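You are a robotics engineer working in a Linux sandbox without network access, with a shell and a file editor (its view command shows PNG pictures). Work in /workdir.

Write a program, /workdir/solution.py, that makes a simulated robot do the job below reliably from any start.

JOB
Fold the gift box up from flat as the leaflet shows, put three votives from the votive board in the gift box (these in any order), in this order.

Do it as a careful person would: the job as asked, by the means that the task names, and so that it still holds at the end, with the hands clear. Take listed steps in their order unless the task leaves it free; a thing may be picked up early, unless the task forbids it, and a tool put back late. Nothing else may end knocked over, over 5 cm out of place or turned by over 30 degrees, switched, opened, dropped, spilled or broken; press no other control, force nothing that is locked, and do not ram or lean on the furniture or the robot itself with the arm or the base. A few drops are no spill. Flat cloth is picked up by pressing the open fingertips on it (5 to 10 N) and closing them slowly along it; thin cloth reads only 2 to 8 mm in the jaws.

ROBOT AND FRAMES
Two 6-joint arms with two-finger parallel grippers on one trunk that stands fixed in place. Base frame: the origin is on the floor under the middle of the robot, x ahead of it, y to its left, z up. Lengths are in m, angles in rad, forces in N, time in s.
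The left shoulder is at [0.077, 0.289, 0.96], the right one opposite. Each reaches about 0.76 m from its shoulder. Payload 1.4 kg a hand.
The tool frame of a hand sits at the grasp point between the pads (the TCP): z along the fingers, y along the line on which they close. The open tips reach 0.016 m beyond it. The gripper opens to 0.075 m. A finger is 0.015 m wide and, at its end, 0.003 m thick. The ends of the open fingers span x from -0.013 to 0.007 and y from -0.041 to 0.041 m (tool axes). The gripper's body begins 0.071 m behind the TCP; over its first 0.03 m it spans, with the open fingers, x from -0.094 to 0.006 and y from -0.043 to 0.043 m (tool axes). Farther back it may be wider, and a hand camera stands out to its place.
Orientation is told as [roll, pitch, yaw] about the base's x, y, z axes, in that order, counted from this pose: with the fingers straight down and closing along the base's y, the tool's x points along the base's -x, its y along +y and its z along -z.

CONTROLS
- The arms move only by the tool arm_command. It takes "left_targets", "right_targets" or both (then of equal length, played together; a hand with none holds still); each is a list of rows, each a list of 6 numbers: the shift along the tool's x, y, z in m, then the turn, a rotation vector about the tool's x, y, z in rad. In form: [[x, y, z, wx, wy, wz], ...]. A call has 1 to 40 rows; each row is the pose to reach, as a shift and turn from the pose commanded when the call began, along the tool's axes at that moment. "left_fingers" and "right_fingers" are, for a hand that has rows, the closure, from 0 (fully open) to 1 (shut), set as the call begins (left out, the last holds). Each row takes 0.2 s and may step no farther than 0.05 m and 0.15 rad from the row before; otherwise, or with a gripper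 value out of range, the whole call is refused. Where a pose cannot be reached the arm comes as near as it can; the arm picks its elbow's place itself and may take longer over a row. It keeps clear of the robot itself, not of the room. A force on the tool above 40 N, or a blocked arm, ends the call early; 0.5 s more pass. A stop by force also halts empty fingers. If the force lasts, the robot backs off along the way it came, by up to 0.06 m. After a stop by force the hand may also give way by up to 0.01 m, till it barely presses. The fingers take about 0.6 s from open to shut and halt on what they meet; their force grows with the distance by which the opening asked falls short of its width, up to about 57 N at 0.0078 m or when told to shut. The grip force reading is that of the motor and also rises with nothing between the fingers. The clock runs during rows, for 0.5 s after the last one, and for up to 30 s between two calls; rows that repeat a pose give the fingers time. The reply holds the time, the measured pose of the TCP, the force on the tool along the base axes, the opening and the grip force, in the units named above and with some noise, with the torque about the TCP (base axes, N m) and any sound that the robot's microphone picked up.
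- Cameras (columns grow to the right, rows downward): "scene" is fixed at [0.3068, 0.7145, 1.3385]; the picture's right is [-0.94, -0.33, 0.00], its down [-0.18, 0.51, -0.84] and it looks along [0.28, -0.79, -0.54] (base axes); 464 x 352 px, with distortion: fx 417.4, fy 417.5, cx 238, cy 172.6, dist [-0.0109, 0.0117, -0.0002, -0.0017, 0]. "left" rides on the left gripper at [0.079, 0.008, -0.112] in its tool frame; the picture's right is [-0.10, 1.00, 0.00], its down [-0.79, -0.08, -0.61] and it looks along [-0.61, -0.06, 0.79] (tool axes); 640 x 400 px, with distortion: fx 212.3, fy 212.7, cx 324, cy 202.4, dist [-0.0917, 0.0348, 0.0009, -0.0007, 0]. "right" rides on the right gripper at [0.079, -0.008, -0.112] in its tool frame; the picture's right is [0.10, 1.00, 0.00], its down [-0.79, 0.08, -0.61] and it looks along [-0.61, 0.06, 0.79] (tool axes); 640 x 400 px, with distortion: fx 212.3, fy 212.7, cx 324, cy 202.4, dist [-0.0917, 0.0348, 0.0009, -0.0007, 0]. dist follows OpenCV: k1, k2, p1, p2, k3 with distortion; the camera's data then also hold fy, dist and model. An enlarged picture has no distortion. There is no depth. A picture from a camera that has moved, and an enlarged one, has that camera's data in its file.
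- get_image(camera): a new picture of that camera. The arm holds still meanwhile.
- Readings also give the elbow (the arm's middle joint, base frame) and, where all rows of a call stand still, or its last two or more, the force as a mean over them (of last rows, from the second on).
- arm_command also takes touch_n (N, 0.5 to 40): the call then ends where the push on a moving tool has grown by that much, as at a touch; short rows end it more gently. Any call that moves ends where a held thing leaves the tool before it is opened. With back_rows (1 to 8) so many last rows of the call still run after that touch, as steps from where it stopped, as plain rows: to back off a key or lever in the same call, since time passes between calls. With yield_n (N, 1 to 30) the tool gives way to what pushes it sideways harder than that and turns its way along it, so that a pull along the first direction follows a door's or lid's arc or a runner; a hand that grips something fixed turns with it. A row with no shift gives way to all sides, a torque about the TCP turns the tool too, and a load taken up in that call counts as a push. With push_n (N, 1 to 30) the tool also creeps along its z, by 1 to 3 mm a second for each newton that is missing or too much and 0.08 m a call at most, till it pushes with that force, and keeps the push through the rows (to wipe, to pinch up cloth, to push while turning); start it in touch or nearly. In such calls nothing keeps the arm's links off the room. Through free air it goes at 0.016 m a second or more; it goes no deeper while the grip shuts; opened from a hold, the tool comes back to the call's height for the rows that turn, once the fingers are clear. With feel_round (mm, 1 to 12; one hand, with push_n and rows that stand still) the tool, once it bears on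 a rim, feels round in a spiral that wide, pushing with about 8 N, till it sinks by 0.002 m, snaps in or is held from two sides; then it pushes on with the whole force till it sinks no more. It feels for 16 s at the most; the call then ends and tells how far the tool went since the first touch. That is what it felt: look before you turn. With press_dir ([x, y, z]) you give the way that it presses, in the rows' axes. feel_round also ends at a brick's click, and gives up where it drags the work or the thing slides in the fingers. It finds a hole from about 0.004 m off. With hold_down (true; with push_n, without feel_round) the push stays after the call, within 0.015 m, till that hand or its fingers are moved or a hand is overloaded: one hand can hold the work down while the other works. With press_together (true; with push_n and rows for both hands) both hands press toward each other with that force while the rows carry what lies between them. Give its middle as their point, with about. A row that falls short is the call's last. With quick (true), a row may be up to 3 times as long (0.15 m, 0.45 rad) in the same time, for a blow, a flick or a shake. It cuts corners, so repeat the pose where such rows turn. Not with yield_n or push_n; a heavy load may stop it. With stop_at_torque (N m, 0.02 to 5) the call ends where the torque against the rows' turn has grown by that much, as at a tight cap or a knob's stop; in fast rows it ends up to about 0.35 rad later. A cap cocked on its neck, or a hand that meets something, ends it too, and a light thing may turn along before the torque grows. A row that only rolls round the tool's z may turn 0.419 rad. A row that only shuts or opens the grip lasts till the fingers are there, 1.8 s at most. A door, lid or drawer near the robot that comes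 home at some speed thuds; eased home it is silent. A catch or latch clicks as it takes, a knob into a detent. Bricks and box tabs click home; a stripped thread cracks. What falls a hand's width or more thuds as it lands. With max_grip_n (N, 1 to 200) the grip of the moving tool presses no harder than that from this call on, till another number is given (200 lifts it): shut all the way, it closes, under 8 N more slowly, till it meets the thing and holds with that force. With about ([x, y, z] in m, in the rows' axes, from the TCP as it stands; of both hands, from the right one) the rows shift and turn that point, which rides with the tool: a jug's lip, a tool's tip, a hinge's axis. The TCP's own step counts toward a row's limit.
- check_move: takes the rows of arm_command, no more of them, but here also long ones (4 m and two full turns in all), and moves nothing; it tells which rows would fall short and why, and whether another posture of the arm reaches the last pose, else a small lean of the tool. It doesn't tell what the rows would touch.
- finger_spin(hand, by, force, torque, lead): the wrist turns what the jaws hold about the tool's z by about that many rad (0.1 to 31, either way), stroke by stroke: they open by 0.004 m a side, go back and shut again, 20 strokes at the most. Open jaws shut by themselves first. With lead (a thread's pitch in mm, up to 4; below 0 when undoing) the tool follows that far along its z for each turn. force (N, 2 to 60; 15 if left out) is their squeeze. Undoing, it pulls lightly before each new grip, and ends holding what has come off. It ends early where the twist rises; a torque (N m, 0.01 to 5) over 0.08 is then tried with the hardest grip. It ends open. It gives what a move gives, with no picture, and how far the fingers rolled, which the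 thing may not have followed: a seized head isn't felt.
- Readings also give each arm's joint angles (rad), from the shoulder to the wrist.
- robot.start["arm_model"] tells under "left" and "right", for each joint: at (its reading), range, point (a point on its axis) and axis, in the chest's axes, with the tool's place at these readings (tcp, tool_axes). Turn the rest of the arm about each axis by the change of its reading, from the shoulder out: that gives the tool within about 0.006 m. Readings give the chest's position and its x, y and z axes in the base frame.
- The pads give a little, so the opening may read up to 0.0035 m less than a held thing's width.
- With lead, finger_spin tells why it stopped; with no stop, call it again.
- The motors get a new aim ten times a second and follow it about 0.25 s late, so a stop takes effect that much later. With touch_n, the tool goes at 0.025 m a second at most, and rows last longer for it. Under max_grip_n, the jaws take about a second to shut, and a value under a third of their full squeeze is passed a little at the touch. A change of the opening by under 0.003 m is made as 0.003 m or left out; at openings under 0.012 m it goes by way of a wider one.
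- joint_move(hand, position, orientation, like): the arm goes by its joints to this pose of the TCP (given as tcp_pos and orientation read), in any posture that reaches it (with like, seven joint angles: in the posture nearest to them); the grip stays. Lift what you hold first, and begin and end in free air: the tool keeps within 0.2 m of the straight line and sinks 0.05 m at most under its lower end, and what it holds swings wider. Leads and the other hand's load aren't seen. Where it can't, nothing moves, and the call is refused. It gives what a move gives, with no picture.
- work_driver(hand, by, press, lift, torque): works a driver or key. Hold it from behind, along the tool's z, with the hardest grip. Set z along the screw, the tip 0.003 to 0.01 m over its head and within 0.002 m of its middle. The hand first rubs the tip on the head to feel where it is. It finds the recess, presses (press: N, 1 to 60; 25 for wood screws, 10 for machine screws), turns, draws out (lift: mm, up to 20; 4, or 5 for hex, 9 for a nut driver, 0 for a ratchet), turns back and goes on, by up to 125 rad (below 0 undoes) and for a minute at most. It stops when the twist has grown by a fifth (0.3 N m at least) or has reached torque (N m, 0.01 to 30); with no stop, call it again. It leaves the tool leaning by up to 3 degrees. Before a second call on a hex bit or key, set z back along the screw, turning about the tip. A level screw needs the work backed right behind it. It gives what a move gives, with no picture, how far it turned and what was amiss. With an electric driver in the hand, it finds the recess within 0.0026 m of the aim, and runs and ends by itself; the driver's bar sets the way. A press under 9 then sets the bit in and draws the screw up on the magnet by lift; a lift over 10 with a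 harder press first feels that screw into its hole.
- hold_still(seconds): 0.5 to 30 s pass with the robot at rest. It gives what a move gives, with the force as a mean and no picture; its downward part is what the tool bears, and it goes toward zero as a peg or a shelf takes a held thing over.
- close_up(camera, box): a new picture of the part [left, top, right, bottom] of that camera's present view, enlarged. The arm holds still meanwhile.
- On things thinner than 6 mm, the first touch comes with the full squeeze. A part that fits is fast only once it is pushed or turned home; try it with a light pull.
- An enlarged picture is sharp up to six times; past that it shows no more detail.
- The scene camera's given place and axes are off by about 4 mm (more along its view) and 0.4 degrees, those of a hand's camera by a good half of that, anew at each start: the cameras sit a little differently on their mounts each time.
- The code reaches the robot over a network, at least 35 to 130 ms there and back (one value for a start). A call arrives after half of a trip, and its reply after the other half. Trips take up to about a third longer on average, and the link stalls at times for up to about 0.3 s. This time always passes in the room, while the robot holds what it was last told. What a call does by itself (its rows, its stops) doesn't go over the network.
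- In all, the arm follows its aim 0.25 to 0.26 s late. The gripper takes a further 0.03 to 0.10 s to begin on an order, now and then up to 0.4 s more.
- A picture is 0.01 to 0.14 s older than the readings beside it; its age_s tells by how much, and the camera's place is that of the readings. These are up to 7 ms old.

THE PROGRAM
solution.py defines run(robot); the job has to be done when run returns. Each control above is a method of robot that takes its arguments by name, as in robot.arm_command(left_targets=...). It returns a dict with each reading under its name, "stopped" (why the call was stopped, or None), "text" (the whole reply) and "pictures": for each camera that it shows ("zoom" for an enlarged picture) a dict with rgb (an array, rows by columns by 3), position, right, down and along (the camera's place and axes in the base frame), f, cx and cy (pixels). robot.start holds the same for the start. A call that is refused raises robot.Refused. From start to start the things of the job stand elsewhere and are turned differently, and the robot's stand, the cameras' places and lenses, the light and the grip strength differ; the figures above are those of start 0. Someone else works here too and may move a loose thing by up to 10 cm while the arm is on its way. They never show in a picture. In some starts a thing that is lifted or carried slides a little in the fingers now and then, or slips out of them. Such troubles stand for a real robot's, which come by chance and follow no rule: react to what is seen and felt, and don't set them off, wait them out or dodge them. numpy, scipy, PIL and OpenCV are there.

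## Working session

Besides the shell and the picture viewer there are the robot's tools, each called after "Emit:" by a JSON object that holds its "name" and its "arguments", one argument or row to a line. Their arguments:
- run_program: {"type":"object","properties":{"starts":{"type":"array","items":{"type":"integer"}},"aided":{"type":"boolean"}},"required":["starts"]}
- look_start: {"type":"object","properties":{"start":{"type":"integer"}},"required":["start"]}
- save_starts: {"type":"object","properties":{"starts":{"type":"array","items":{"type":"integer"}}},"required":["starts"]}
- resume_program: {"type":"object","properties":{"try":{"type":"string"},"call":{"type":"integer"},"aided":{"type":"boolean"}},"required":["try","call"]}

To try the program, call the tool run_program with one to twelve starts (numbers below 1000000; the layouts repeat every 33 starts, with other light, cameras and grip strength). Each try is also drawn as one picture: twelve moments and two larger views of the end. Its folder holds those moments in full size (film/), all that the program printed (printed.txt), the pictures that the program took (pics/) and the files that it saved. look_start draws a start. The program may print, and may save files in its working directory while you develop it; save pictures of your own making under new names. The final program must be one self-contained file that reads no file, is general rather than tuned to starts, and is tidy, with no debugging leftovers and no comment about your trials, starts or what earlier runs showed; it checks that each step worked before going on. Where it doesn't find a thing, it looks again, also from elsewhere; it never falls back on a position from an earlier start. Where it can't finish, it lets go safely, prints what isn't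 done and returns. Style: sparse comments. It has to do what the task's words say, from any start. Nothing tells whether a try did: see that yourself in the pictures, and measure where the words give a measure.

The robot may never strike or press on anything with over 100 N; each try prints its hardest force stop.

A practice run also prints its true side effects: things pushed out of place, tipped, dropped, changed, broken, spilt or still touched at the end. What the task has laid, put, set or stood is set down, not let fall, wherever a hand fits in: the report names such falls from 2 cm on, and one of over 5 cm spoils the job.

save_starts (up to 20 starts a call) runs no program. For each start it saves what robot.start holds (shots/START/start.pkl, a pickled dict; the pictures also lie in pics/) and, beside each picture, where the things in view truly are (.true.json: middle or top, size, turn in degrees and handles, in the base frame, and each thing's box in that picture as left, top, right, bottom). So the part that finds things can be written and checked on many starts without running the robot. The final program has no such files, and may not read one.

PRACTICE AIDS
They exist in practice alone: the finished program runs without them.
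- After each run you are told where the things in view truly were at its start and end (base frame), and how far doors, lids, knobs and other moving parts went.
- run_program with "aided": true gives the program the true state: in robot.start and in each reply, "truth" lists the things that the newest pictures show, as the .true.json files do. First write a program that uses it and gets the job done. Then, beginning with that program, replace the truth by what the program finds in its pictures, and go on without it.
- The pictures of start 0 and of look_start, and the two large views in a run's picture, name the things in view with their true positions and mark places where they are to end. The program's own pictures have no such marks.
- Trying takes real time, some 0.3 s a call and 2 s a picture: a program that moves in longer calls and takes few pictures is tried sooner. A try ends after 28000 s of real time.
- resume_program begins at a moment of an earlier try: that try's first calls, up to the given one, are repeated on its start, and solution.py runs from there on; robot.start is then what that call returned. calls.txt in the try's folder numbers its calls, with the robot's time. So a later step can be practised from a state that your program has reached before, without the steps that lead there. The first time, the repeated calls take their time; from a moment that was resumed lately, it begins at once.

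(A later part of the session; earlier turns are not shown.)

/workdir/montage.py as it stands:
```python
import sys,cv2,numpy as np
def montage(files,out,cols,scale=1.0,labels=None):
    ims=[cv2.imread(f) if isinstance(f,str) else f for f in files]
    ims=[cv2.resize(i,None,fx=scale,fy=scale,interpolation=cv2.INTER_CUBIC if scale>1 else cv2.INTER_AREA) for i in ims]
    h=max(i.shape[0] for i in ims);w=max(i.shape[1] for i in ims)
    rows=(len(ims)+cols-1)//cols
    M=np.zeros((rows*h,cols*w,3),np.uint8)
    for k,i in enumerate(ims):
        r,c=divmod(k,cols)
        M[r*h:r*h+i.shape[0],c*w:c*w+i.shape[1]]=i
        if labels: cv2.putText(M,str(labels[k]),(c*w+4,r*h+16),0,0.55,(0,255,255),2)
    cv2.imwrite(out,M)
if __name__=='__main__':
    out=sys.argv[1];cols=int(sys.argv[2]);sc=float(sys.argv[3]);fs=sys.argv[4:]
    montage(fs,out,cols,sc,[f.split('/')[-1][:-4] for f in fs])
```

View /workdir/v/s0.png

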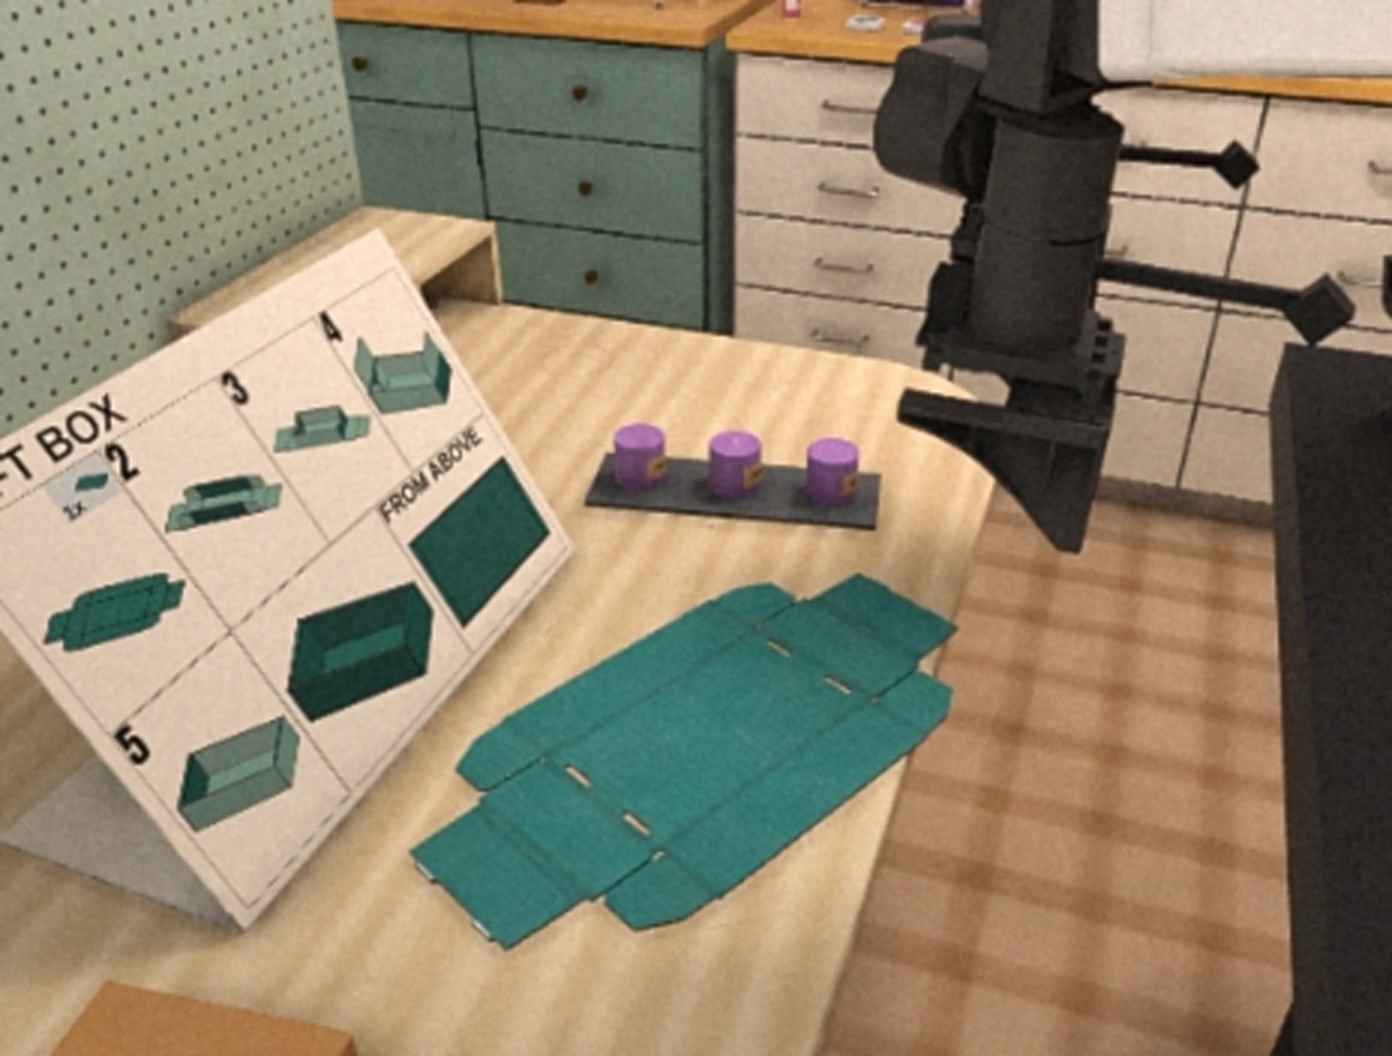

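View /workdir/v/sc0.png

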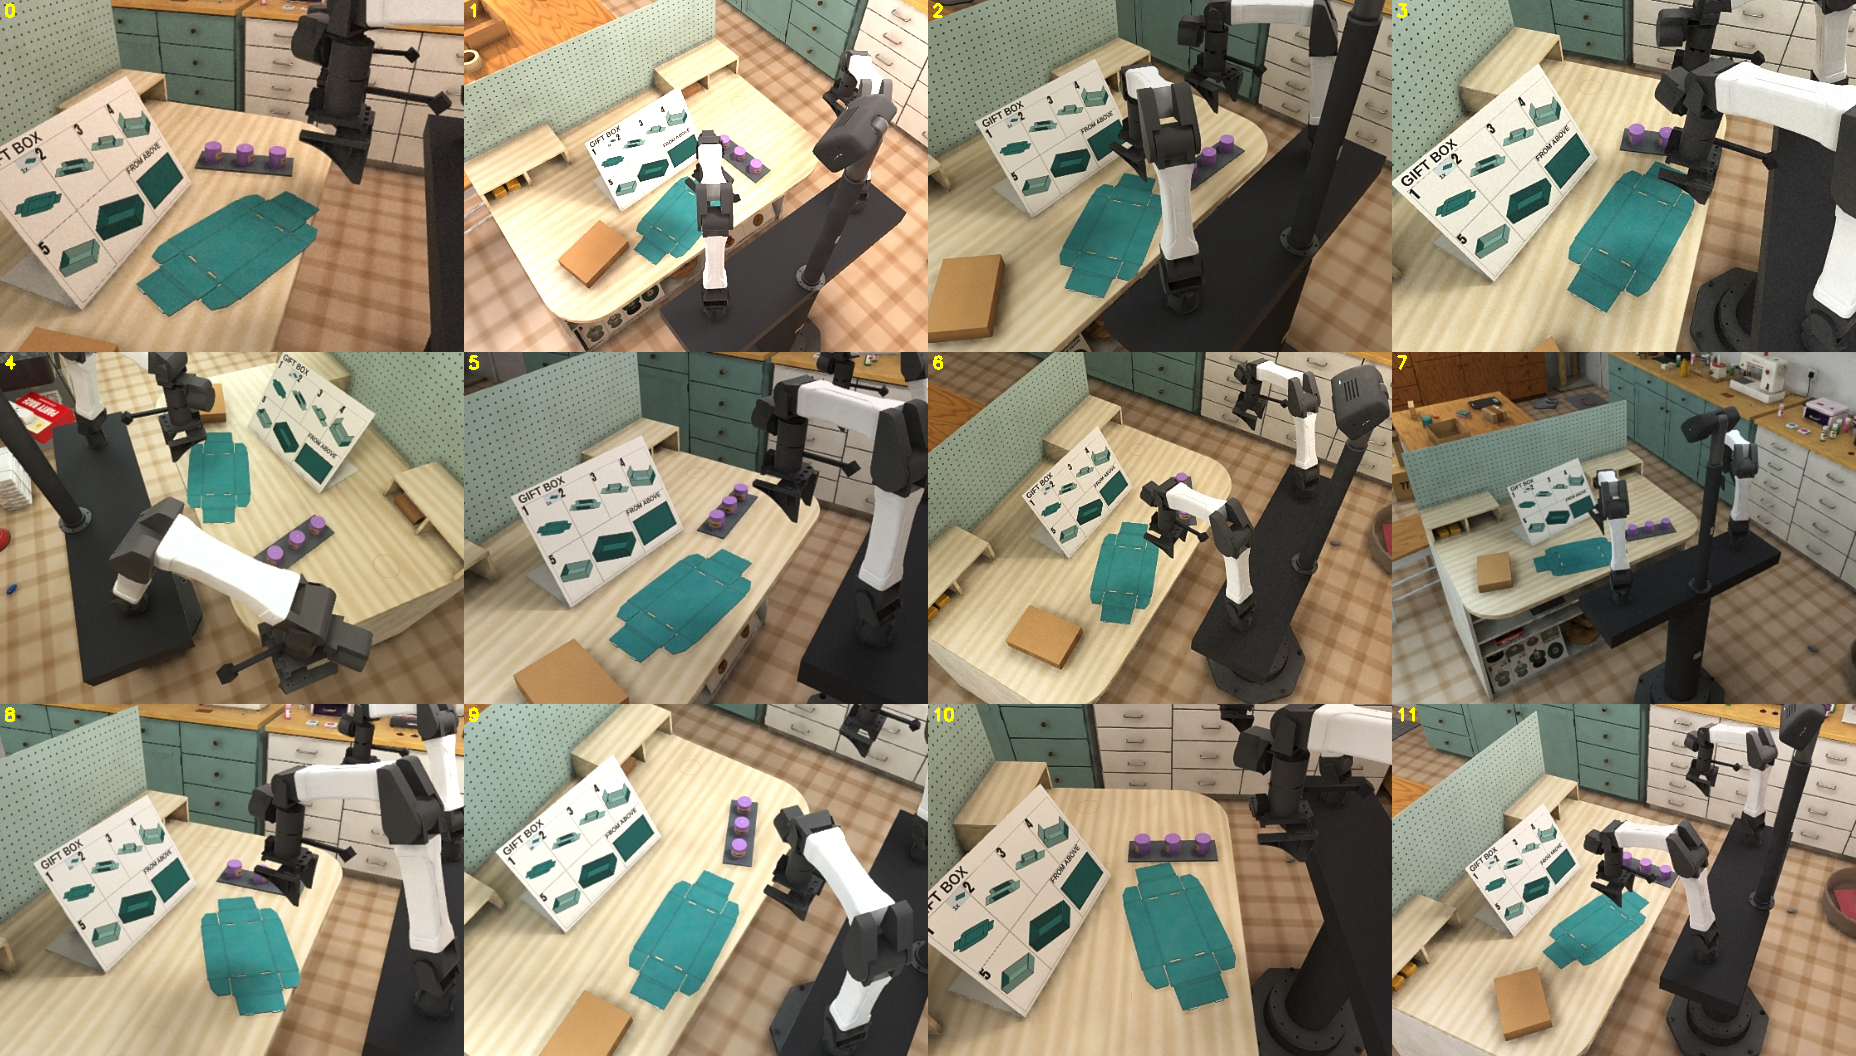

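View /workdir/v/sc1.png

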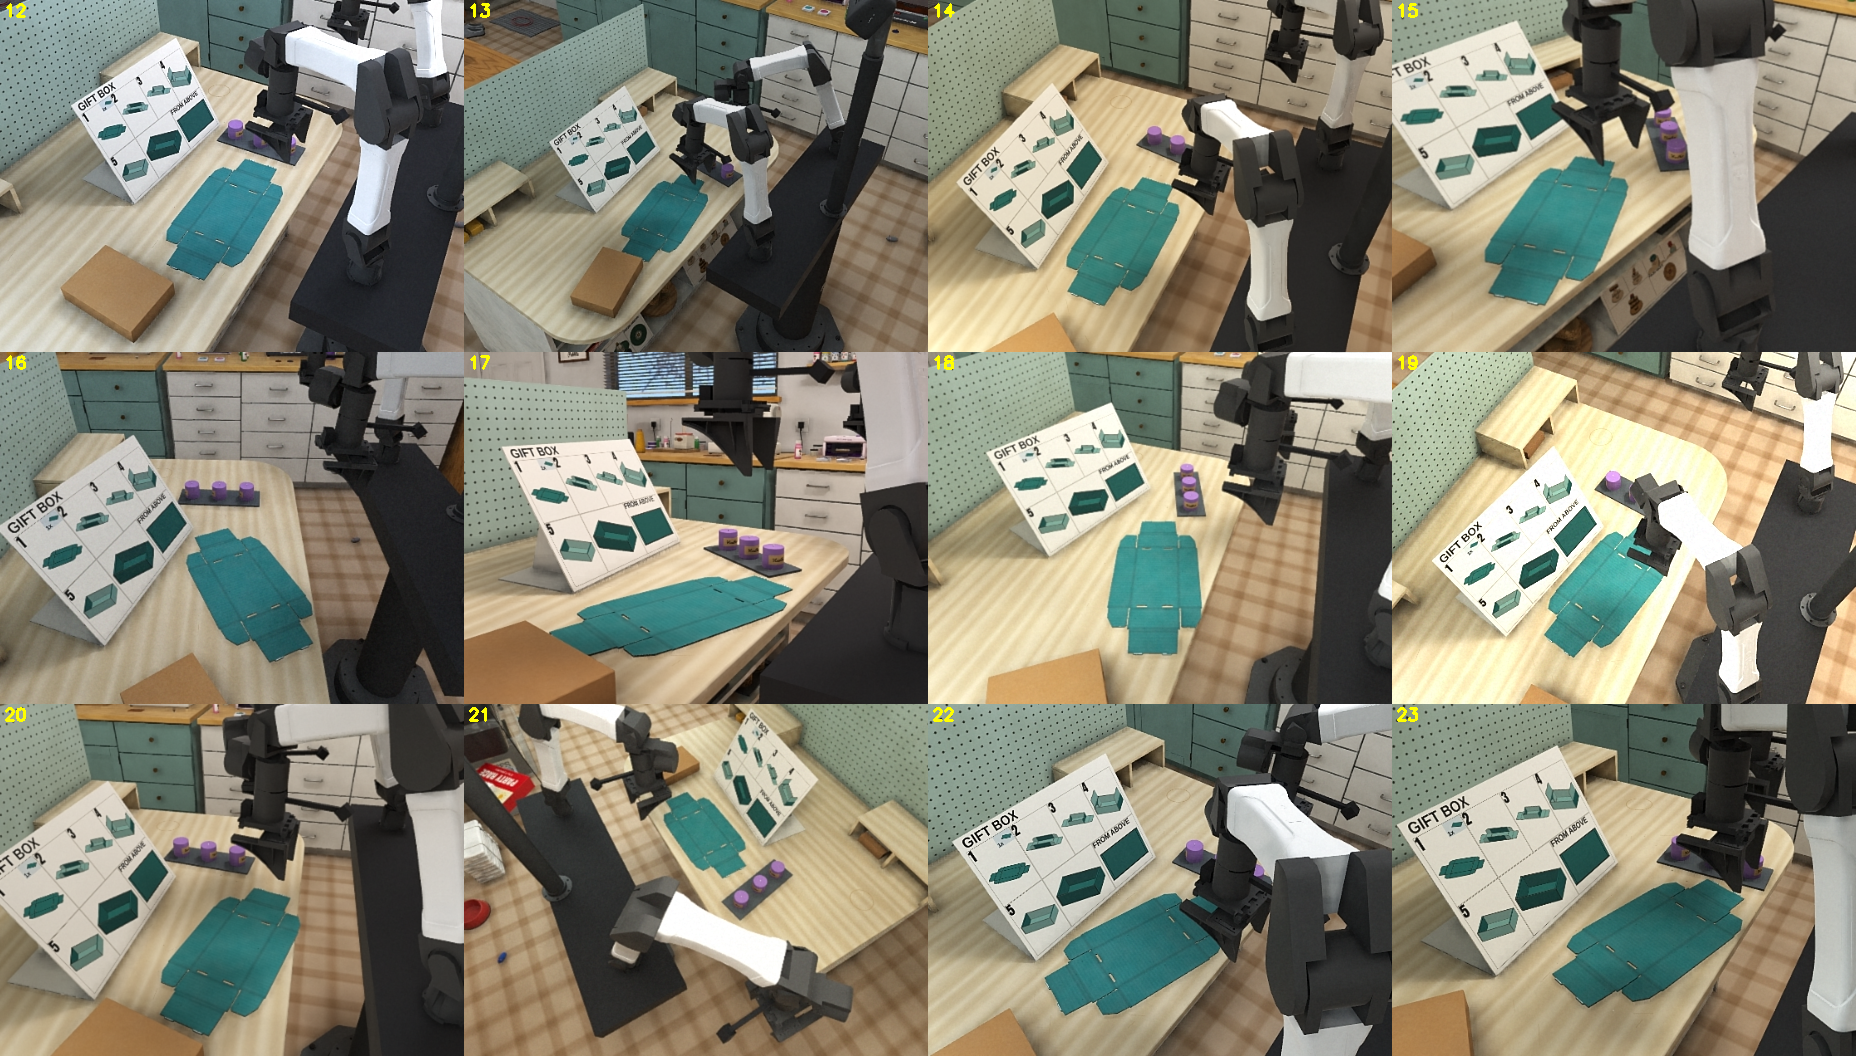

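View /workdir/v/sc2.png

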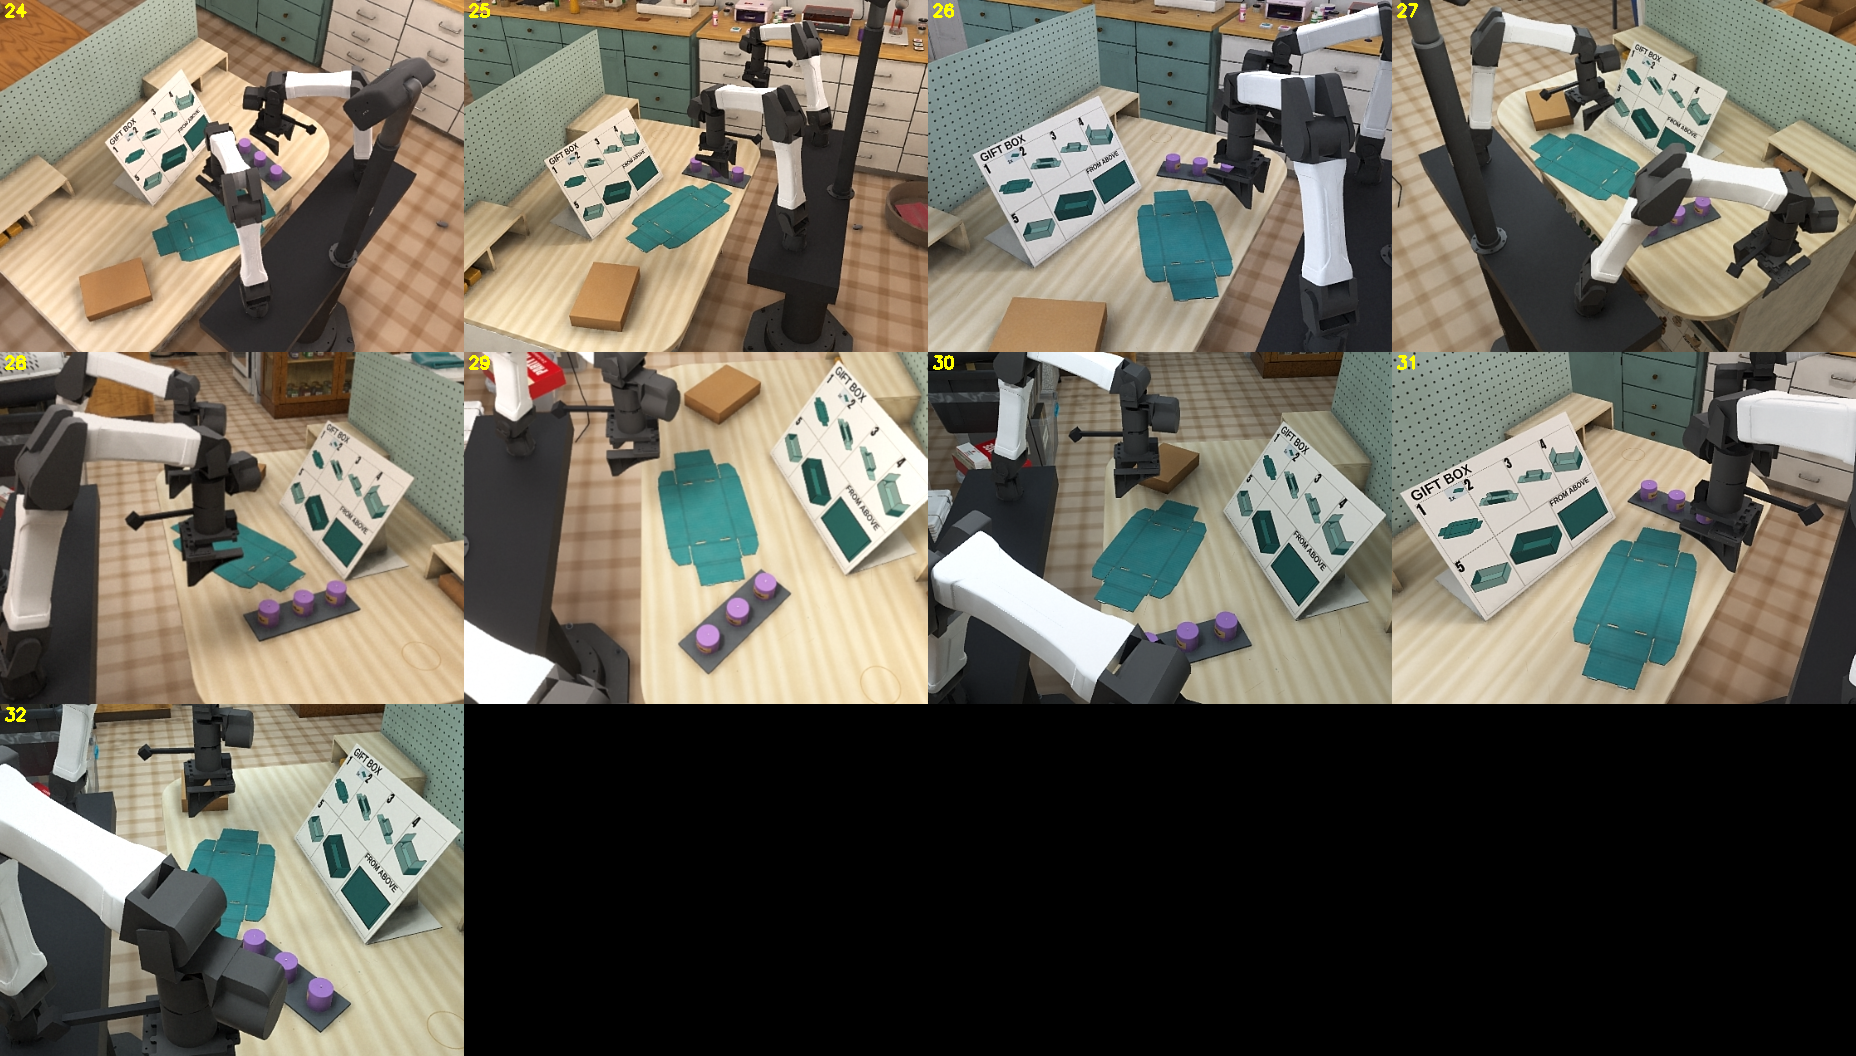

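```bash
cd /workdir; cat > solution.py <<'E'
import numpy as np
def run(robot):
    print(robot.start.get('truth'))
    r=robot.close_up(camera='scene',box=[0,120,200,320])
    print(r['text'])
    print({k:{a:(b if a!='rgb' else b.shape) for a,b in v.items()} for k,v in r['pictures'].items()})
    robot.close_up(camera='scene',box=[40,130,130,200])
    robot.close_up(camera='scene',box=[120,170,240,290])
    robot.close_up(camera='scene',box=[180,170,290,290])
    r=robot.arm_command(left_targets=[[0,0,0,0,0,0]])
    print(r['text'])
    print(r.keys())
    print(r.get('truth'))
E
python3 -c "
import pickle
d=pickle.load(open('shots/10/start.pkl','rb'))
print(d['text'])"
```

```text
time: 0.0
left_tcp_pos: [0.266, 0.059, 1.0048]
left_orientation: [-0.004, 0.0, -0.012]
left_wrist_force: [0.4, 0.1, 0.2]
left_moment: [0.0, 0.0, 0.02]
left_opening: 0.0749
left_grip_force: 0.0
left_joint angles: [0.768, 0.295, 0.0, 1.386, 1.457, 1.569, 0.756]
left_elbow: [0.1299, 0.2332, 1.2129]
right_tcp_pos: [0.2997, -0.5507, 0.9521]
right_orientation: [-0.012, -0.003, -0.012]
right_wrist_force: [0.1, 0.1, 0.7]
right_moment: [0.01, 0.02, 0.01]
right_opening: 0.0749
right_grip_force: 0.1
right_joint angles: [-0.723, 0.407, 0.0, 1.443, 1.281, 1.578, -0.71]
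right_elbow: [0.153, -0.3819, 1.203]
chest position: [0.0001, 0.0001, 0.9601]
chest axes: [[1.0, 0.0, 0.0], [0.0, 1.0, 0.0], [0.0, 0.0, 1.0]]
```

Emit:
{"name": "run_program", "arguments": {
  "starts": [10],
  "aided": true
}}

```text
start 10: the program ran to its end; ended at 1 s after 5 calls; force stops 0; side effects: none; picture: runs/003_start10/film.png
truly, at the start (base frame, m): gift box middle [0.506, 0.078, 0.741], turned -71.0 degrees; votive middle [0.519, -0.189, 0.769], turned 93.0 degrees; gift box inside top [0.51, 0.079, 0.743], turned -71.0 degrees; votive middle [0.432, -0.194, 0.769], turned 93.0 degrees; votive middle [0.606, -0.185, 0.769], turned 93.0 degrees; gift box left front ear middle [0.389, 0.17, 0.741], turned to -0.0 degrees (shut 90.0, open 0.0); gift box front wall middle [0.427, 0.051, 0.741], turned to -0.0 degrees (shut 90.0, open 0.0); gift box left outer wall middle [0.465, 0.201, 0.741], turned to 0.0 degrees (shut 90.0, open 0.0); gift box right front ear middle [0.468, -0.066, 0.741], turned to -0.0 degrees (shut 90.0, open 0.0); gift box left wall top middle [0.455, 0.229, 0.741], turned to -0.0 degrees (shut 90.0, open 0.0); gift box left inner wall middle [0.446, 0.257, 0.741], turned to -0.0 degrees (shut 90.0, open 0.0); gift box right outer wall middle [0.548, -0.045, 0.741], turned to 0.0 degrees (shut 90.0, open 0.0); gift box left back ear middle [0.544, 0.222, 0.741], turned to 0.0 degrees (shut 90.0, open 0.0); gift box back wall middle [0.585, 0.104, 0.741], turned to -0.0 degrees (shut 90.0, open 0.0); gift box right wall top middle [0.557, -0.074, 0.741], turned to -0.0 degrees (shut 90.0, open 0.0); gift box right inner wall middle [0.566, -0.101, 0.741], turned to -0.0 degrees (shut 90.0, open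 0.0)
truly, at the end (base frame, m): gift box middle [0.506, 0.078, 0.741], turned -71.0 degrees; votive middle [0.519, -0.189, 0.769], turned 93.0 degrees; gift box inside top [0.51, 0.079, 0.743], turned -71.0 degrees; votive middle [0.432, -0.194, 0.769], turned 93.0 degrees; votive middle [0.606, -0.185, 0.769], turned 93.0 degrees; gift box left front ear middle [0.389, 0.17, 0.741], turned to -0.0 degrees (shut 90.0, open 0.0); gift box front wall middle [0.427, 0.051, 0.741], turned to -0.0 degrees (shut 90.0, open 0.0); gift box left outer wall middle [0.465, 0.201, 0.741], turned to 0.0 degrees (shut 90.0, open 0.0); gift box right front ear middle [0.468, -0.066, 0.741], turned to -0.0 degrees (shut 90.0, open 0.0); gift box left wall top middle [0.455, 0.229, 0.741], turned to -0.0 degrees (shut 90.0, open 0.0); gift box left inner wall middle [0.446, 0.257, 0.741], turned to -0.0 degrees (shut 90.0, open 0.0); gift box right outer wall middle [0.548, -0.045, 0.741], turned to 0.0 degrees (shut 90.0, open 0.0); gift box left back ear middle [0.544, 0.222, 0.741], turned to 0.0 degrees (shut 90.0, open 0.0); gift box back wall middle [0.585, 0.104, 0.741], turned to -0.0 degrees (shut 90.0, open 0.0); gift box right wall top middle [0.557, -0.074, 0.741], turned to -0.0 degrees (shut 90.0, open 0.0); gift box right inner wall middle [0.566, -0.101, 0.741], turned to -0.0 degrees (shut 90.0, open 0.0)
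truly, parts that move: gift box left front ear turns from 90 (shut) to 0 (open) degrees: -0 at the start, -0 to -0 on the way, -0 at the end; gift box front wall turns from 90 (shut) to 0 (open) degrees: -0 at the start, -0 to -0 on the way, -0 at the end; gift box left outer wall turns from 90 (shut) to 0 (open) degrees: 0 at the start, 0 to 0 on the way, 0 at the end; gift box right front ear turns from 90 (shut) to 0 (open) degrees: -0 at the start, -0 to -0 on the way, -0 at the end; gift box left wall top turns from 90 (shut) to 0 (open) degrees: -0 at the start, -0 to -0 on the way, -0 at the end; gift box left inner wall turns from 90 (shut) to 0 (open) degrees: -0 at the start, -0 to -0 on the way, -0 at the end; gift box right outer wall turns from 90 (shut) to 0 (open) degrees: 0 at the start, 0 to 0 on the way, 0 at the end; gift box left back ear turns from 90 (shut) to 0 (open) degrees: 0 at the start, 0 to 0 on the way, 0 at the end
'votive', 'centre': [0.432, -0.194, 0.769], 'size': [0.046, 0.046, 0.046], 'yaw': 93.0, 'tilt': 0, 'foot_top_z': [0.746, 0.792]}, {'name': 'votive', 'centre': [0.606, -0.185, 0.769], 'size': [0.046, 0.046, 0.046], 'yaw': 93.0, 'tilt': 0, 'foot_top_z': [0.746, 0.792]}, {'name': 'gift box left front ear', 'centre': [0.389, 0.17, 0.741], 'handles': [[0.386, 0.19, 0.741]], 'moves': 'turns', 'axis': [0.95, 0.32, 0.0], 'pivot': [0.395, 0.146, 0.741], 'now': -0.0, 'shut_open': [90.0, 0.0]}, {'name': 'gift box front wall', 'centre': [0.427, 0.051, 0.741], 'moves': 'turns', 'axis': [-0.32, 0.95, 0.0], 'pivot': [0.453, 0.06, 0.741], 'now': -0.0, 'shut_open': [90.0, 0.0]}, {'name': 'gift box left outer wall', 'centre': [0.465, 0.201, 0.741], 'moves': 'turns', 'axis': [0.95, 0.32, 0.0], 'pivot': [0.473, 0.176, 0.741], 'now': 0.0, 'shut_open':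 [90.0, 0.0]}, {'name': 'gift box right front ear', 'centre': [0.468, -0.066, 0.741], 'handles': [[0.478, -0.084, 0.741]], 'moves': 'turns', 'axis': [-0.95, -0.32, 0.0], 'pivot': [0.459, -0.043, 0.741], 'now': -0.0, 'shut_open': [90.0, 0.0]}, {'name': 'gift box left wall top', 'centre': [0.455, 0.229, 0.741], 'moves': 'turns', 'axis': [0.95, 0.32, 0.0], 'pivot': [0.456, 0.226, 0.741], 'now': -0.0, 'shut_open': [90.0, 0.0]}, {'name': 'gift box left inner wall', 'centre': [0.446, 0.257, 0.741], 'handles': [[0.44, 0.275, 0.741]], 'moves': 'turns', 'axis': [0.95, 0.32, 0.0], 'pivot': [0.454, 0.233, 0.741], 'now': -0.0, 'shut_open': [90.0, 0.0]}, {'name': 'gift box right outer wall', 'centre': [0.548, -0.045, 0.741], 'moves': 'turns', 'axis': [-0.95, -0.32, 0.0], 'pivot': [0.539, -0.02, 0.741], 'now': 0.0, 'shut_open': [90.0, 0.0]}, {'name': 'gift box left back ear', 'centre': [0.544, 0.222, 0.741], 'handles': [[0.534, 0.24, 0.741]], 'moves': 'turns', 'axis': [0.95, 0.32, 0.0], 'pivot': [0.554, 0.199, 0.741], 'now': 0.0, 'shut_open': [90.0, 0.0]}, {'name': 'gift box back wall', 'centre': [0.585, 0.104, 0.741], 'moves': 'turns', 'axis': [0.32, -0.95, 0.0], 'pivot': [0.56, 0.096, 0.741], 'now': -0.0, 'shut_open': [90.0, 0.0]}, {'name': 'gift box right wall top', 'centre': [0.557, -0.074, 0.741], 'moves': 'turns', 'axis': [-0.95, -0.32, 0.0], 'pivot': [0.556, -0.07, 0.741], 'now': -0.0, 'shut_open': [90.0, 0.0]}, {'name': 'gift box right inner wall', 'centre': [0.566, -0.101, 0.741], 'handles': [[0.572, -0.119, 0.741]], 'moves': 'turns', 'axis': [-0.95, -0.32, 0.0], 'pivot': [0.558, -0.077, 0.741], 'now': -0.0, 'shut_open': [90.0, 0.0]}]
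```

```bash
cd /workdir; ls -R runs/003_start10; cat runs/003_start10/calls.txt; cut -c1-400 runs/003_start10/printed.txt | head -60; python3 montage.py v/a.png 2 1 runs/003_start10/pics/*zoom.png
```

```text
runs/003_start10:
calls.txt
film
film.png
pics
printed.txt
solution.py

runs/003_start10/film:
00_0s.png
01_0s.png
02_0s.png
03_0s.png
04_0s.png
05_0s.png
06_1s.png
07_1s.png
08_1s.png
09_1s.png
10_1s.png
11_1s.png

runs/003_start10/pics:
000_left.json
000_left.png
000_right.json
000_right.png
000_scene.json
000_scene.png
001_zoom.json
001_zoom.png
002_zoom.json
002_zoom.png
003_zoom.json
003_zoom.png
004_zoom.json
004_zoom.png
1 0.1 s close_up
2 0.2 s close_up
3 0.3 s close_up
4 0.5 s close_up
5 1.3 s arm_command
[{'name': 'gift box', 'centre': [0.506, 0.078, 0.741], 'size': [0.206, 0.113, 0.003], 'yaw': -71.0, 'tilt': 0, 'foot_top_z': [0.74, 0.743]}, {'name': 'votive', 'centre': [0.519, -0.189, 0.769], 'size': [0.046, 0.046, 0.046], 'yaw': 93.0, 'tilt': 0, 'foot_top_z': [0.746, 0.792]}, {'name': 'gift box inside', 'top': [0.51, 0.079, 0.743], 'size': [0.162, 0.086], 'yaw': -71.0}, {'name': 'votive', 'cent
1.77 times; it has an f, cx and cy of its own
{'zoom': {'position': array([0.5105, 0.6261, 1.4753]), 'right': array([-0.9993, -0.0385,  0.    ]), 'down': array([-0.0276,  0.7156, -0.698 ]), 'along': array([ 0.0269, -0.6975, -0.7161]), 'f': 658.9, 'cx': 423.8, 'cy': 93.1, 'age_s': 0.036, 'rgb': (354, 464, 3)}}
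time: 1.3
left_tcp_pos: [0.266, 0.0589, 1.0048]
left_orientation: [-0.004, 0.0, -0.012]
left_wrist_force: [0.4, -0.3, -0.4]
left_mean force: [0.03, -0.17, -0.03]
left_moment: [-0.04, -0.02, 0.02]
left_opening: 0.0749
left_grip_force: 0.0
left_joint angles: [0.768, 0.295, 0.0, 1.386, 1.457, 1.569, 0.756]
left_elbow: [0.1299, 0.2332, 1.2129]
right_tcp_pos: [0.2996, -0.5508, 0.9522]
right_orientation: [-0.012, -0.003, -0.012]
right_wrist_force: [-0.1, 0.6, 0.3]
right_mean force: [0.22, 0.01, -0.09]
right_moment: [0.01, 0.01, 0.02]
right_opening: 0.0749
right_grip_force: 0.1
right_joint angles: [-0.723, 0.407, 0.0, 1.443, 1.281, 1.578, -0.71]
right_elbow: [0.153, -0.3819, 1.203]
left joints allow a turn about the tool's z of: [2.967, -1.222]
chest position: [0.0001, 0.0001, 0.9601]
chest axes: [[1.0, 0.0, 0.0], [0.0, 1.0, 0.0], [0.0, 0.0, 1.0]]
dict_keys(['stopped', 'text', 'time', 'left_tcp_pos', 'left_orientation', 'left_wrist_force', 'left_mean force', 'left_moment', 'left_opening', 'left_grip_force', 'left_joint angles', 'left_elbow', 'right_tcp_pos', 'right_orientation', 'right_wrist_force', 'right_mean force', 'right_moment', 'right_opening', 'right_grip_force', 'right_joint angles', 'right_elbow', "left joints allow a turn about t
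[{'name': 'gift box', 'centre': [0.506, 0.078, 0.741], 'size': [0.206, 0.113, 0.003], 'yaw': -71.0, 'tilt': 0, 'foot_top_z': [0.74, 0.743]}, {'name': 'votive', 'centre': [0.519, -0.189, 0.769], 'size': [0.046, 0.046, 0.046], 'yaw': 93.0, 'tilt': 0, 'foot_top_z': [0.746, 0.792]}, {'name': 'gift box inside', 'top': [0.51, 0.079, 0.743], 'size': [0.162, 0.086], 'yaw': -71.0}, {'name': 'votive', 'cent
```

View /workdir/v/a.png

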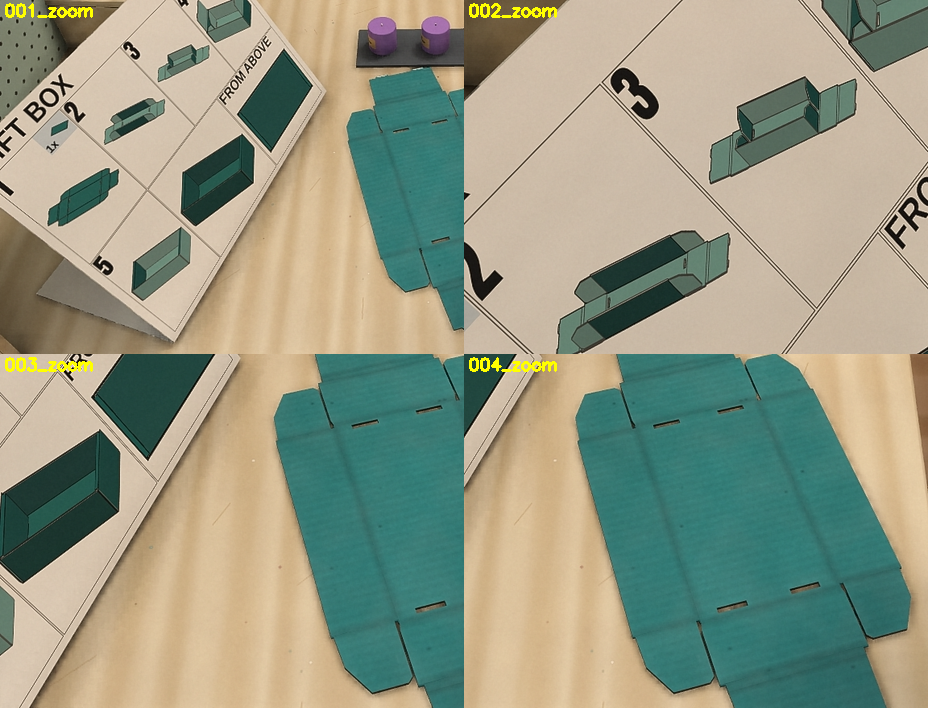

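```bash
cd /workdir; pip list 2>/dev/null | head -40; which gcc g++ cc; python3 - <<'E'
import json,pickle,numpy as np,collections
acc=collections.defaultdict(list)
for i in range(33):
    th={}
    for c in ['scene','left','right']:
        for t in json.load(open(f'/workdir/shots/{i}/pics/000_{c}.true.json'))['things']:
            th[t['name']]=t
    b=th['gift box'];c=np.array(b['centre']);a=np.radians(b['yaw'])
    R=np.array([[np.cos(a),-np.sin(a),0],[np.sin(a),np.cos(a),0],[0,0,1]])
    for n,t in th.items():
        if n.startswith('gift box '):
            for k in ['centre','pivot','top']:
                if k in t: acc[(n,k)].append(R.T@(np.array(t[k])-c))
            if 'handles' in t: acc[(n,'h')].append(R.T@(np.array(t['handles'][0])-c))
for k in sorted(acc):
    a=np.array(acc[k])*1000
    print(k,len(a),a.mean(0).round(1),a.std(0).round(1))
E
```

```text
('gift box back wall', 'centre') 32 [-0.2 83.2  0. ] [0.5 0.4 0. ]
('gift box back wall', 'pivot') 32 [-0.2 56.6  0. ] [0.5 0.5 0. ]
('gift box front wall', 'centre') 33 [  0.  -83.1   0. ] [0.5 0.3 0. ]
('gift box front wall', 'pivot') 33 [ -0.  -56.5   0. ] [0.4 0.4 0. ]
('gift box inside', 'top') 33 [-0.1  4.   2. ] [0.4 0.3 0. ]
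('gift box left back ear', 'centre') 20 [-124.7   81.6    0. ] [0.6 0.6 0. ]
('gift box left back ear', 'h') 20 [-144.5   77.8    0. ] [0.5 0.7 0. ]
('gift box left back ear', 'pivot') 20 [-99.9  83.6   0. ] [0.5 0.7 0. ]
('gift box left front ear', 'centre') 30 [-124.5  -81.9    0. ] [0.5 0.7 0. ]
('gift box left front ear', 'h') 30 [-144.3  -78.     0. ] [0.5 0.8 0. ]
('gift box left front ear', 'pivot') 30 [-99.8 -83.9   0. ] [0.5 0.6 0. ]
('gift box left inner wall', 'centre') 16 [-189.3   -0.2    0. ] [0.4 0.9 0. ]
('gift box left inner wall', 'h') 16 [-2.075e+02 -2.000e-01  0.000e+00] [0.4 1.1 0. ]
('gift box left inner wall', 'pivot') 16 [-1.631e+02 -1.000e-01  0.000e+00] [0.4 0.8 0. ]
('gift box left outer wall', 'centre') 33 [-130.    -0.2    0. ] [0.4 0.8 0. ]
('gift box left outer wall', 'pivot') 33 [-103.3   -0.3    0. ] [0.3 0.6 0. ]
('gift box left wall top', 'centre') 31 [-159.8   -0.3    0. ] [0.4 0.7 0.2]
('gift box left wall top', 'pivot') 31 [-156.4   -0.3    0. ] [0.4 0.7 0.2]
('gift box right back ear', 'centre') 26 [124.4  82.    0. ] [0.5 0.7 0. ]
('gift box right back ear', 'h') 26 [144.2  78.1   0. ] [0.5 0.8 0. ]
('gift box right back ear', 'pivot') 26 [99.5 84.   0. ] [0.5 0.7 0. ]
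('gift box right front ear', 'centre') 29 [124.8 -81.4   0. ] [0.5 0.7 0. ]
('gift box right front ear', 'h') 29 [144.5 -77.5   0. ] [0.5 0.8 0. ]
('gift box right front ear', 'pivot') 29 [100.  -83.6   0. ] [0.5 0.5 0. ]
('gift box right inner wall', 'centre') 29 [189.    0.4   0. ] [0.3 1.  0. ]
('gift box right inner wall', 'h') 29 [207.3   0.4   0. ] [0.3 1.1 0. ]
('gift box right inner wall', 'pivot') 29 [163.1   0.4   0. ] [0.4 0.8 0. ]
('gift box right outer wall', 'centre') 33 [129.9   0.3   0. ] [0.4 0.7 0. ]
('gift box right outer wall', 'pivot') 33 [103.1   0.2   0. ] [0.3 0.6 0. ]
('gift box right wall top', 'centre') 32 [159.8   0.4   0. ] [0.4 0.8 0. ]
('gift box right wall top', 'pivot') 32 [156.2   0.3   0. ] [0.3 0.8 0. ]which: no gcc in (/usr/local/sbin:/usr/local/bin:/usr/sbin:/usr/bin:/sbin:/bin)
which: no g++ in (/usr/local/sbin:/usr/local/bin:/usr/sbin:/usr/bin:/sbin:/bin)
which: no cc in (/usr/local/sbin:/usr/local/bin:/usr/sbin:/usr/bin:/sbin:/bin)
```

```bash
cd /workdir; python3 -c "
import numpy,scipy,cv2,PIL;print(numpy.__version__,scipy.__version__,cv2.__version__,PIL.__version__)
import importlib
for m in ['matplotlib','numba','sklearn','torch','skimage']:
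    try: importlib.import_module(m);print(m,'ok')
    except Exception as e: print(m,'no')
"
mkdir -p src; cat > src/base.py <<'E'
import numpy as np
import cv2
from scipy.spatial.transform import Rotation as Rot

DOWN = np.diag([-1.0, 1.0, -1.0])
SIDES = ("left", "right")


def unit(v):
    v = np.asarray(v, float)
    return v / np.linalg.norm(v)


def pose(R=np.eye(3), p=(0, 0, 0)):
    T = np.eye(4)
    T[:3, :3] = R
    T[:3, 3] = p
    return T


def inv(T):
    return pose(T[:3, :3].T, -T[:3, :3].T @ T[:3, 3])


def rot(v):
    return cv2.Rodrigues(np.asarray(v, float).reshape(3, 1))[0]


def rotvec(R):
    return Rot.from_matrix(R).as_rotvec()


def apply(T, pts):
    return np.asarray(pts, float) @ T[:3, :3].T + T[:3, 3]


def rpy(r, p, y):
    return Rot.from_euler("xyz", [r, p, y]).as_matrix() @ DOWN


def between(A, B, s):
    R = A[:3, :3] @ rot(s * rotvec(A[:3, :3].T @ B[:3, :3]))
    return pose(R, A[:3, 3] + s * (B[:3, 3] - A[:3, 3]))


class Cam:
    def __init__(self, pic):
        self.rgb = np.ascontiguousarray(pic["rgb"])
        R = np.array([pic["right"], pic["down"], pic["along"]], float).T
        u, _, vt = np.linalg.svd(R)
        self.T = pose(u @ vt, pic["position"])
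        self.f = np.array([pic["f"], pic.get("fy", pic["f"])])
        self.c = np.array([pic["cx"], pic["cy"]])
        self.dist = np.array(pic.get("dist", np.zeros(5)), float)
        self.h, self.w = self.rgb.shape[:2]

    def pixels(self, q):
        z = np.maximum(q[..., 2], 1e-4)
        x, y = q[..., 0] / z, q[..., 1] / z
        k1, k2, p1, p2, k3 = self.dist
        r2 = np.minimum(x * x + y * y, 6.0)
        g = 1 + r2 * (k1 + r2 * (k2 + r2 * k3))
        xd = x * g + 2 * p1 * x * y + p2 * (r2 + 2 * x * x)
        yd = y * g + p1 * (r2 + 2 * y * y) + 2 * p2 * x * y
        return np.stack([xd, yd], -1) * self.f + self.c

    def project(self, pts, T=None):
        return self.pixels(apply(inv(self.T if T is None else T), pts))

    def rays(self, px):
        K = np.array([[self.f[0], 0, self.c[0]], [0, self.f[1], self.c[1]], [0, 0, 1]])
        px = np.asarray(px, float).reshape(-1, 1, 2)
        stop = (cv2.TERM_CRITERIA_COUNT, 30, 0)
        n = cv2.undistortPointsIter(px, K, self.dist, None, None, stop).reshape(-1, 2)
        return np.c_[n, np.ones(len(n))]

    def on_level(self, px, z, T=None):
        T = self.T if T is None else T
        d = self.rays(px) @ T[:3, :3].T
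        return T[:3, 3] + d * ((z - T[2, 3]) / d[:, 2])[:, None]


class Chain:
    """Forward and inverse kinematics of one arm from the given joint model."""

    def __init__(self, model, chest):
        keep = [i for i, a in enumerate(model["axis"]) if np.linalg.norm(a) > 0.5]
        self.keep = keep
        self.at = np.array(model["at"])[keep]
        self.range = np.array(model["range"])[keep]
        self.axis = np.array([unit(model["axis"][i]) for i in keep])
        self.point = np.array(model["point"])[keep] + chest
        u, _, vt = np.linalg.svd(np.array(model["tool_axes"]).T)
        self.tool = pose(u @ vt, np.array(model["tcp"]) + chest)

    def forward(self, q):
        T = np.eye(4)
        axes, points = [], []
        for a, p, d in zip(self.axis, self.point, q - self.at):
            axes.append(T[:3, :3] @ a)
            points.append(apply(T, p))
            R = rot(a * d)
            T = T @ pose(R, p - R @ p)
        return T @ self.tool, np.array(axes), np.array(points)

    def solve(self, goal, q, margin=0.03):
        q = np.array(q, float)
        for _ in range(40):
            T, axes, points = self.forward(q)
            e = np.r_[goal[:3, 3] - T[:3, 3], 0.2 * rotvec(goal[:3, :3] @ T[:3, :3].T)]
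            if np.linalg.norm(e) < 2e-4:
                break
            J = np.c_[np.cross(axes, T[:3, 3] - points), 0.2 * axes].T
            dq = np.linalg.solve(J.T @ J + 1e-4 * np.eye(6), J.T @ e)
            q = np.clip(q + dq / max(1, np.abs(dq).max() / 0.4),
                        self.range[:, 0] + margin, self.range[:, 1] - margin)
        return q, np.linalg.norm(e)
E
cat > src/dev0.py <<'E'

class Rig:
    def __init__(self, robot):
        self.robot = robot
        self.note(robot.start)
        self.cmd = {s: self.read(s) for s in SIDES}
    def note(self, r):
        if 'left_tcp_pos' in r: self.last = r
        if 'truth' in r: self.truth = r['truth']
        return r
    def read(self, s):
        return pose(rpy(*self.last[s+'_orientation']), self.last[s+'_tcp_pos'])
    def rows(self, s, path, step, turn):
        out=[];A=self.cmd[s]
        for B in path:
            n=int(np.ceil(max(np.linalg.norm(B[:3,3]-A[:3,3])/step, np.linalg.norm(rotvec(A[:3,:3].T@B[:3,:3]))/turn,1e-6)))
            out+=[between(A,B,(i+1)/n) for i in range(n)];A=B
        return out
    def go(self, step=0.04, turn=0.12, hold=0, **kw):
        paths={s:self.rows(s,kw.pop(s) if isinstance(kw[s],list) else [kw.pop(s)],step,turn) for s in SIDES if s in kw}
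        n=max(len(p) for p in paths.values())+hold
        for s in paths: paths[s]+= [paths[s][-1]]*(n-len(paths[s]))
        for k in range(0,n,40):
            a=dict(kw)
            for s,p in paths.items():
                rel=[inv(self.cmd[s])@T for T in p[k:k+40]]
                a[s+'_targets']=[[float(x) for x in np.r_[T[:3,3],rotvec(T[:3,:3])]] for T in rel]
            r=self.note(self.robot.arm_command(**a))
            if r['stopped']:
                print('STOP',r['stopped'])
                for s in paths: self.cmd[s]=self.read(s)
                return r
            for s,p in paths.items(): self.cmd[s]=p[k:k+40][-1]
        return r
    def show(self,s,tag=''):
        T=self.read(s);C=self.cmd[s]
        print(tag,s,'p',(T[:3,3]*1000).round(1),'err',((T[:3,3]-C[:3,3])*1000).round(1),'rot',np.degrees(rotvec(T[:3,:3]@C[:3,:3].T)).round(1),'F',self.last[s+'_wrist_force'],'op',self.last[s+'_opening'])
    def pic(self,c):
        r=self.note(self.robot.get_image(camera=c));return Cam(r['pictures'][c])
    def zoom(self,p,half=40,c='scene'):
        cam=Cam(self.robot.start['pictures']['scene']) if 'scene' in self.robot.start.get('pictures',{}) else self.scene
        x,y=cam.project(np.array(p))
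        w,h=half,half*0.76
        x=np.clip(x,w,cam.w-w-1);y=np.clip(y,h,cam.h-h-1)
        r=self.note(self.robot.close_up(camera=c,box=[int(x-w),int(y-h),int(x+w),int(y+h)]));return Cam(r['pictures']['zoom'])
    def box(self):
        b=[t for t in self.truth if t['name']=='gift box'][0]
        return pose(rot([0,0,np.radians(b['yaw'])]),[b['centre'][0],b['centre'][1],0.74])
    def angles(self):
        d={''.join(w[0] for w in t['name'].split()[2:]):t['now'] for t in self.truth if 'now' in t}
        b=[t for t in self.truth if t['name']=='gift box']
        print('   ANG',' '.join(f'{k}={v:.0f}' for k,v in sorted(d.items()) if abs(v)>0.5),b and (b[0]['centre'],b[0]['yaw'],b[0]['tilt']))
        return d
np.set_printoptions(suppress=True,linewidth=200)
E
cat > src/e1.py <<'E'
def run(robot):
    g=Rig(robot)
    B=g.box()
    r=g.go(left=pose(rpy(0,0,0),[0.33,0.35,1.0]),right=pose(rpy(0,0,0),[0.33,-0.35,1.0]))
    print(r['pictures'].keys())
    g.show('left');g.show('right')
    for u,v in [(-.15,-.06),(-.15,.06),(0,-.06),(0,.06),(.15,-.06),(.15,.06),(-.2,0),(.2,0)]:
        g.zoom(apply(B,[u,v,0]),45)
    for p,o in [([0.40,0.10,0.86],(0,0.3,0)),([0.42,0.05,0.82],(0,0,0)),([0.40,0.15,0.80],(0,0.0,-0.5)),([0.40,0.15,0.86],(0,-0.5,-1.2))]:
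        g.go(left=pose(rpy(*o),p));g.show('left');g.pic('left');g.zoom(np.array(p)+[0,0,0.03],60)
    g.go(left=g.cmd['left'],left_fingers=1,hold=3);g.pic('left');g.zoom(np.array(p)+[0,0,0.03],60)
E
cat src/base.py src/dev0.py src/e1.py > solution.py
```

```text
2.3.5 1.16.1 4.12.0 12.3.0
matplotlib no
numba no
sklearn no
torch no
skimage no
```

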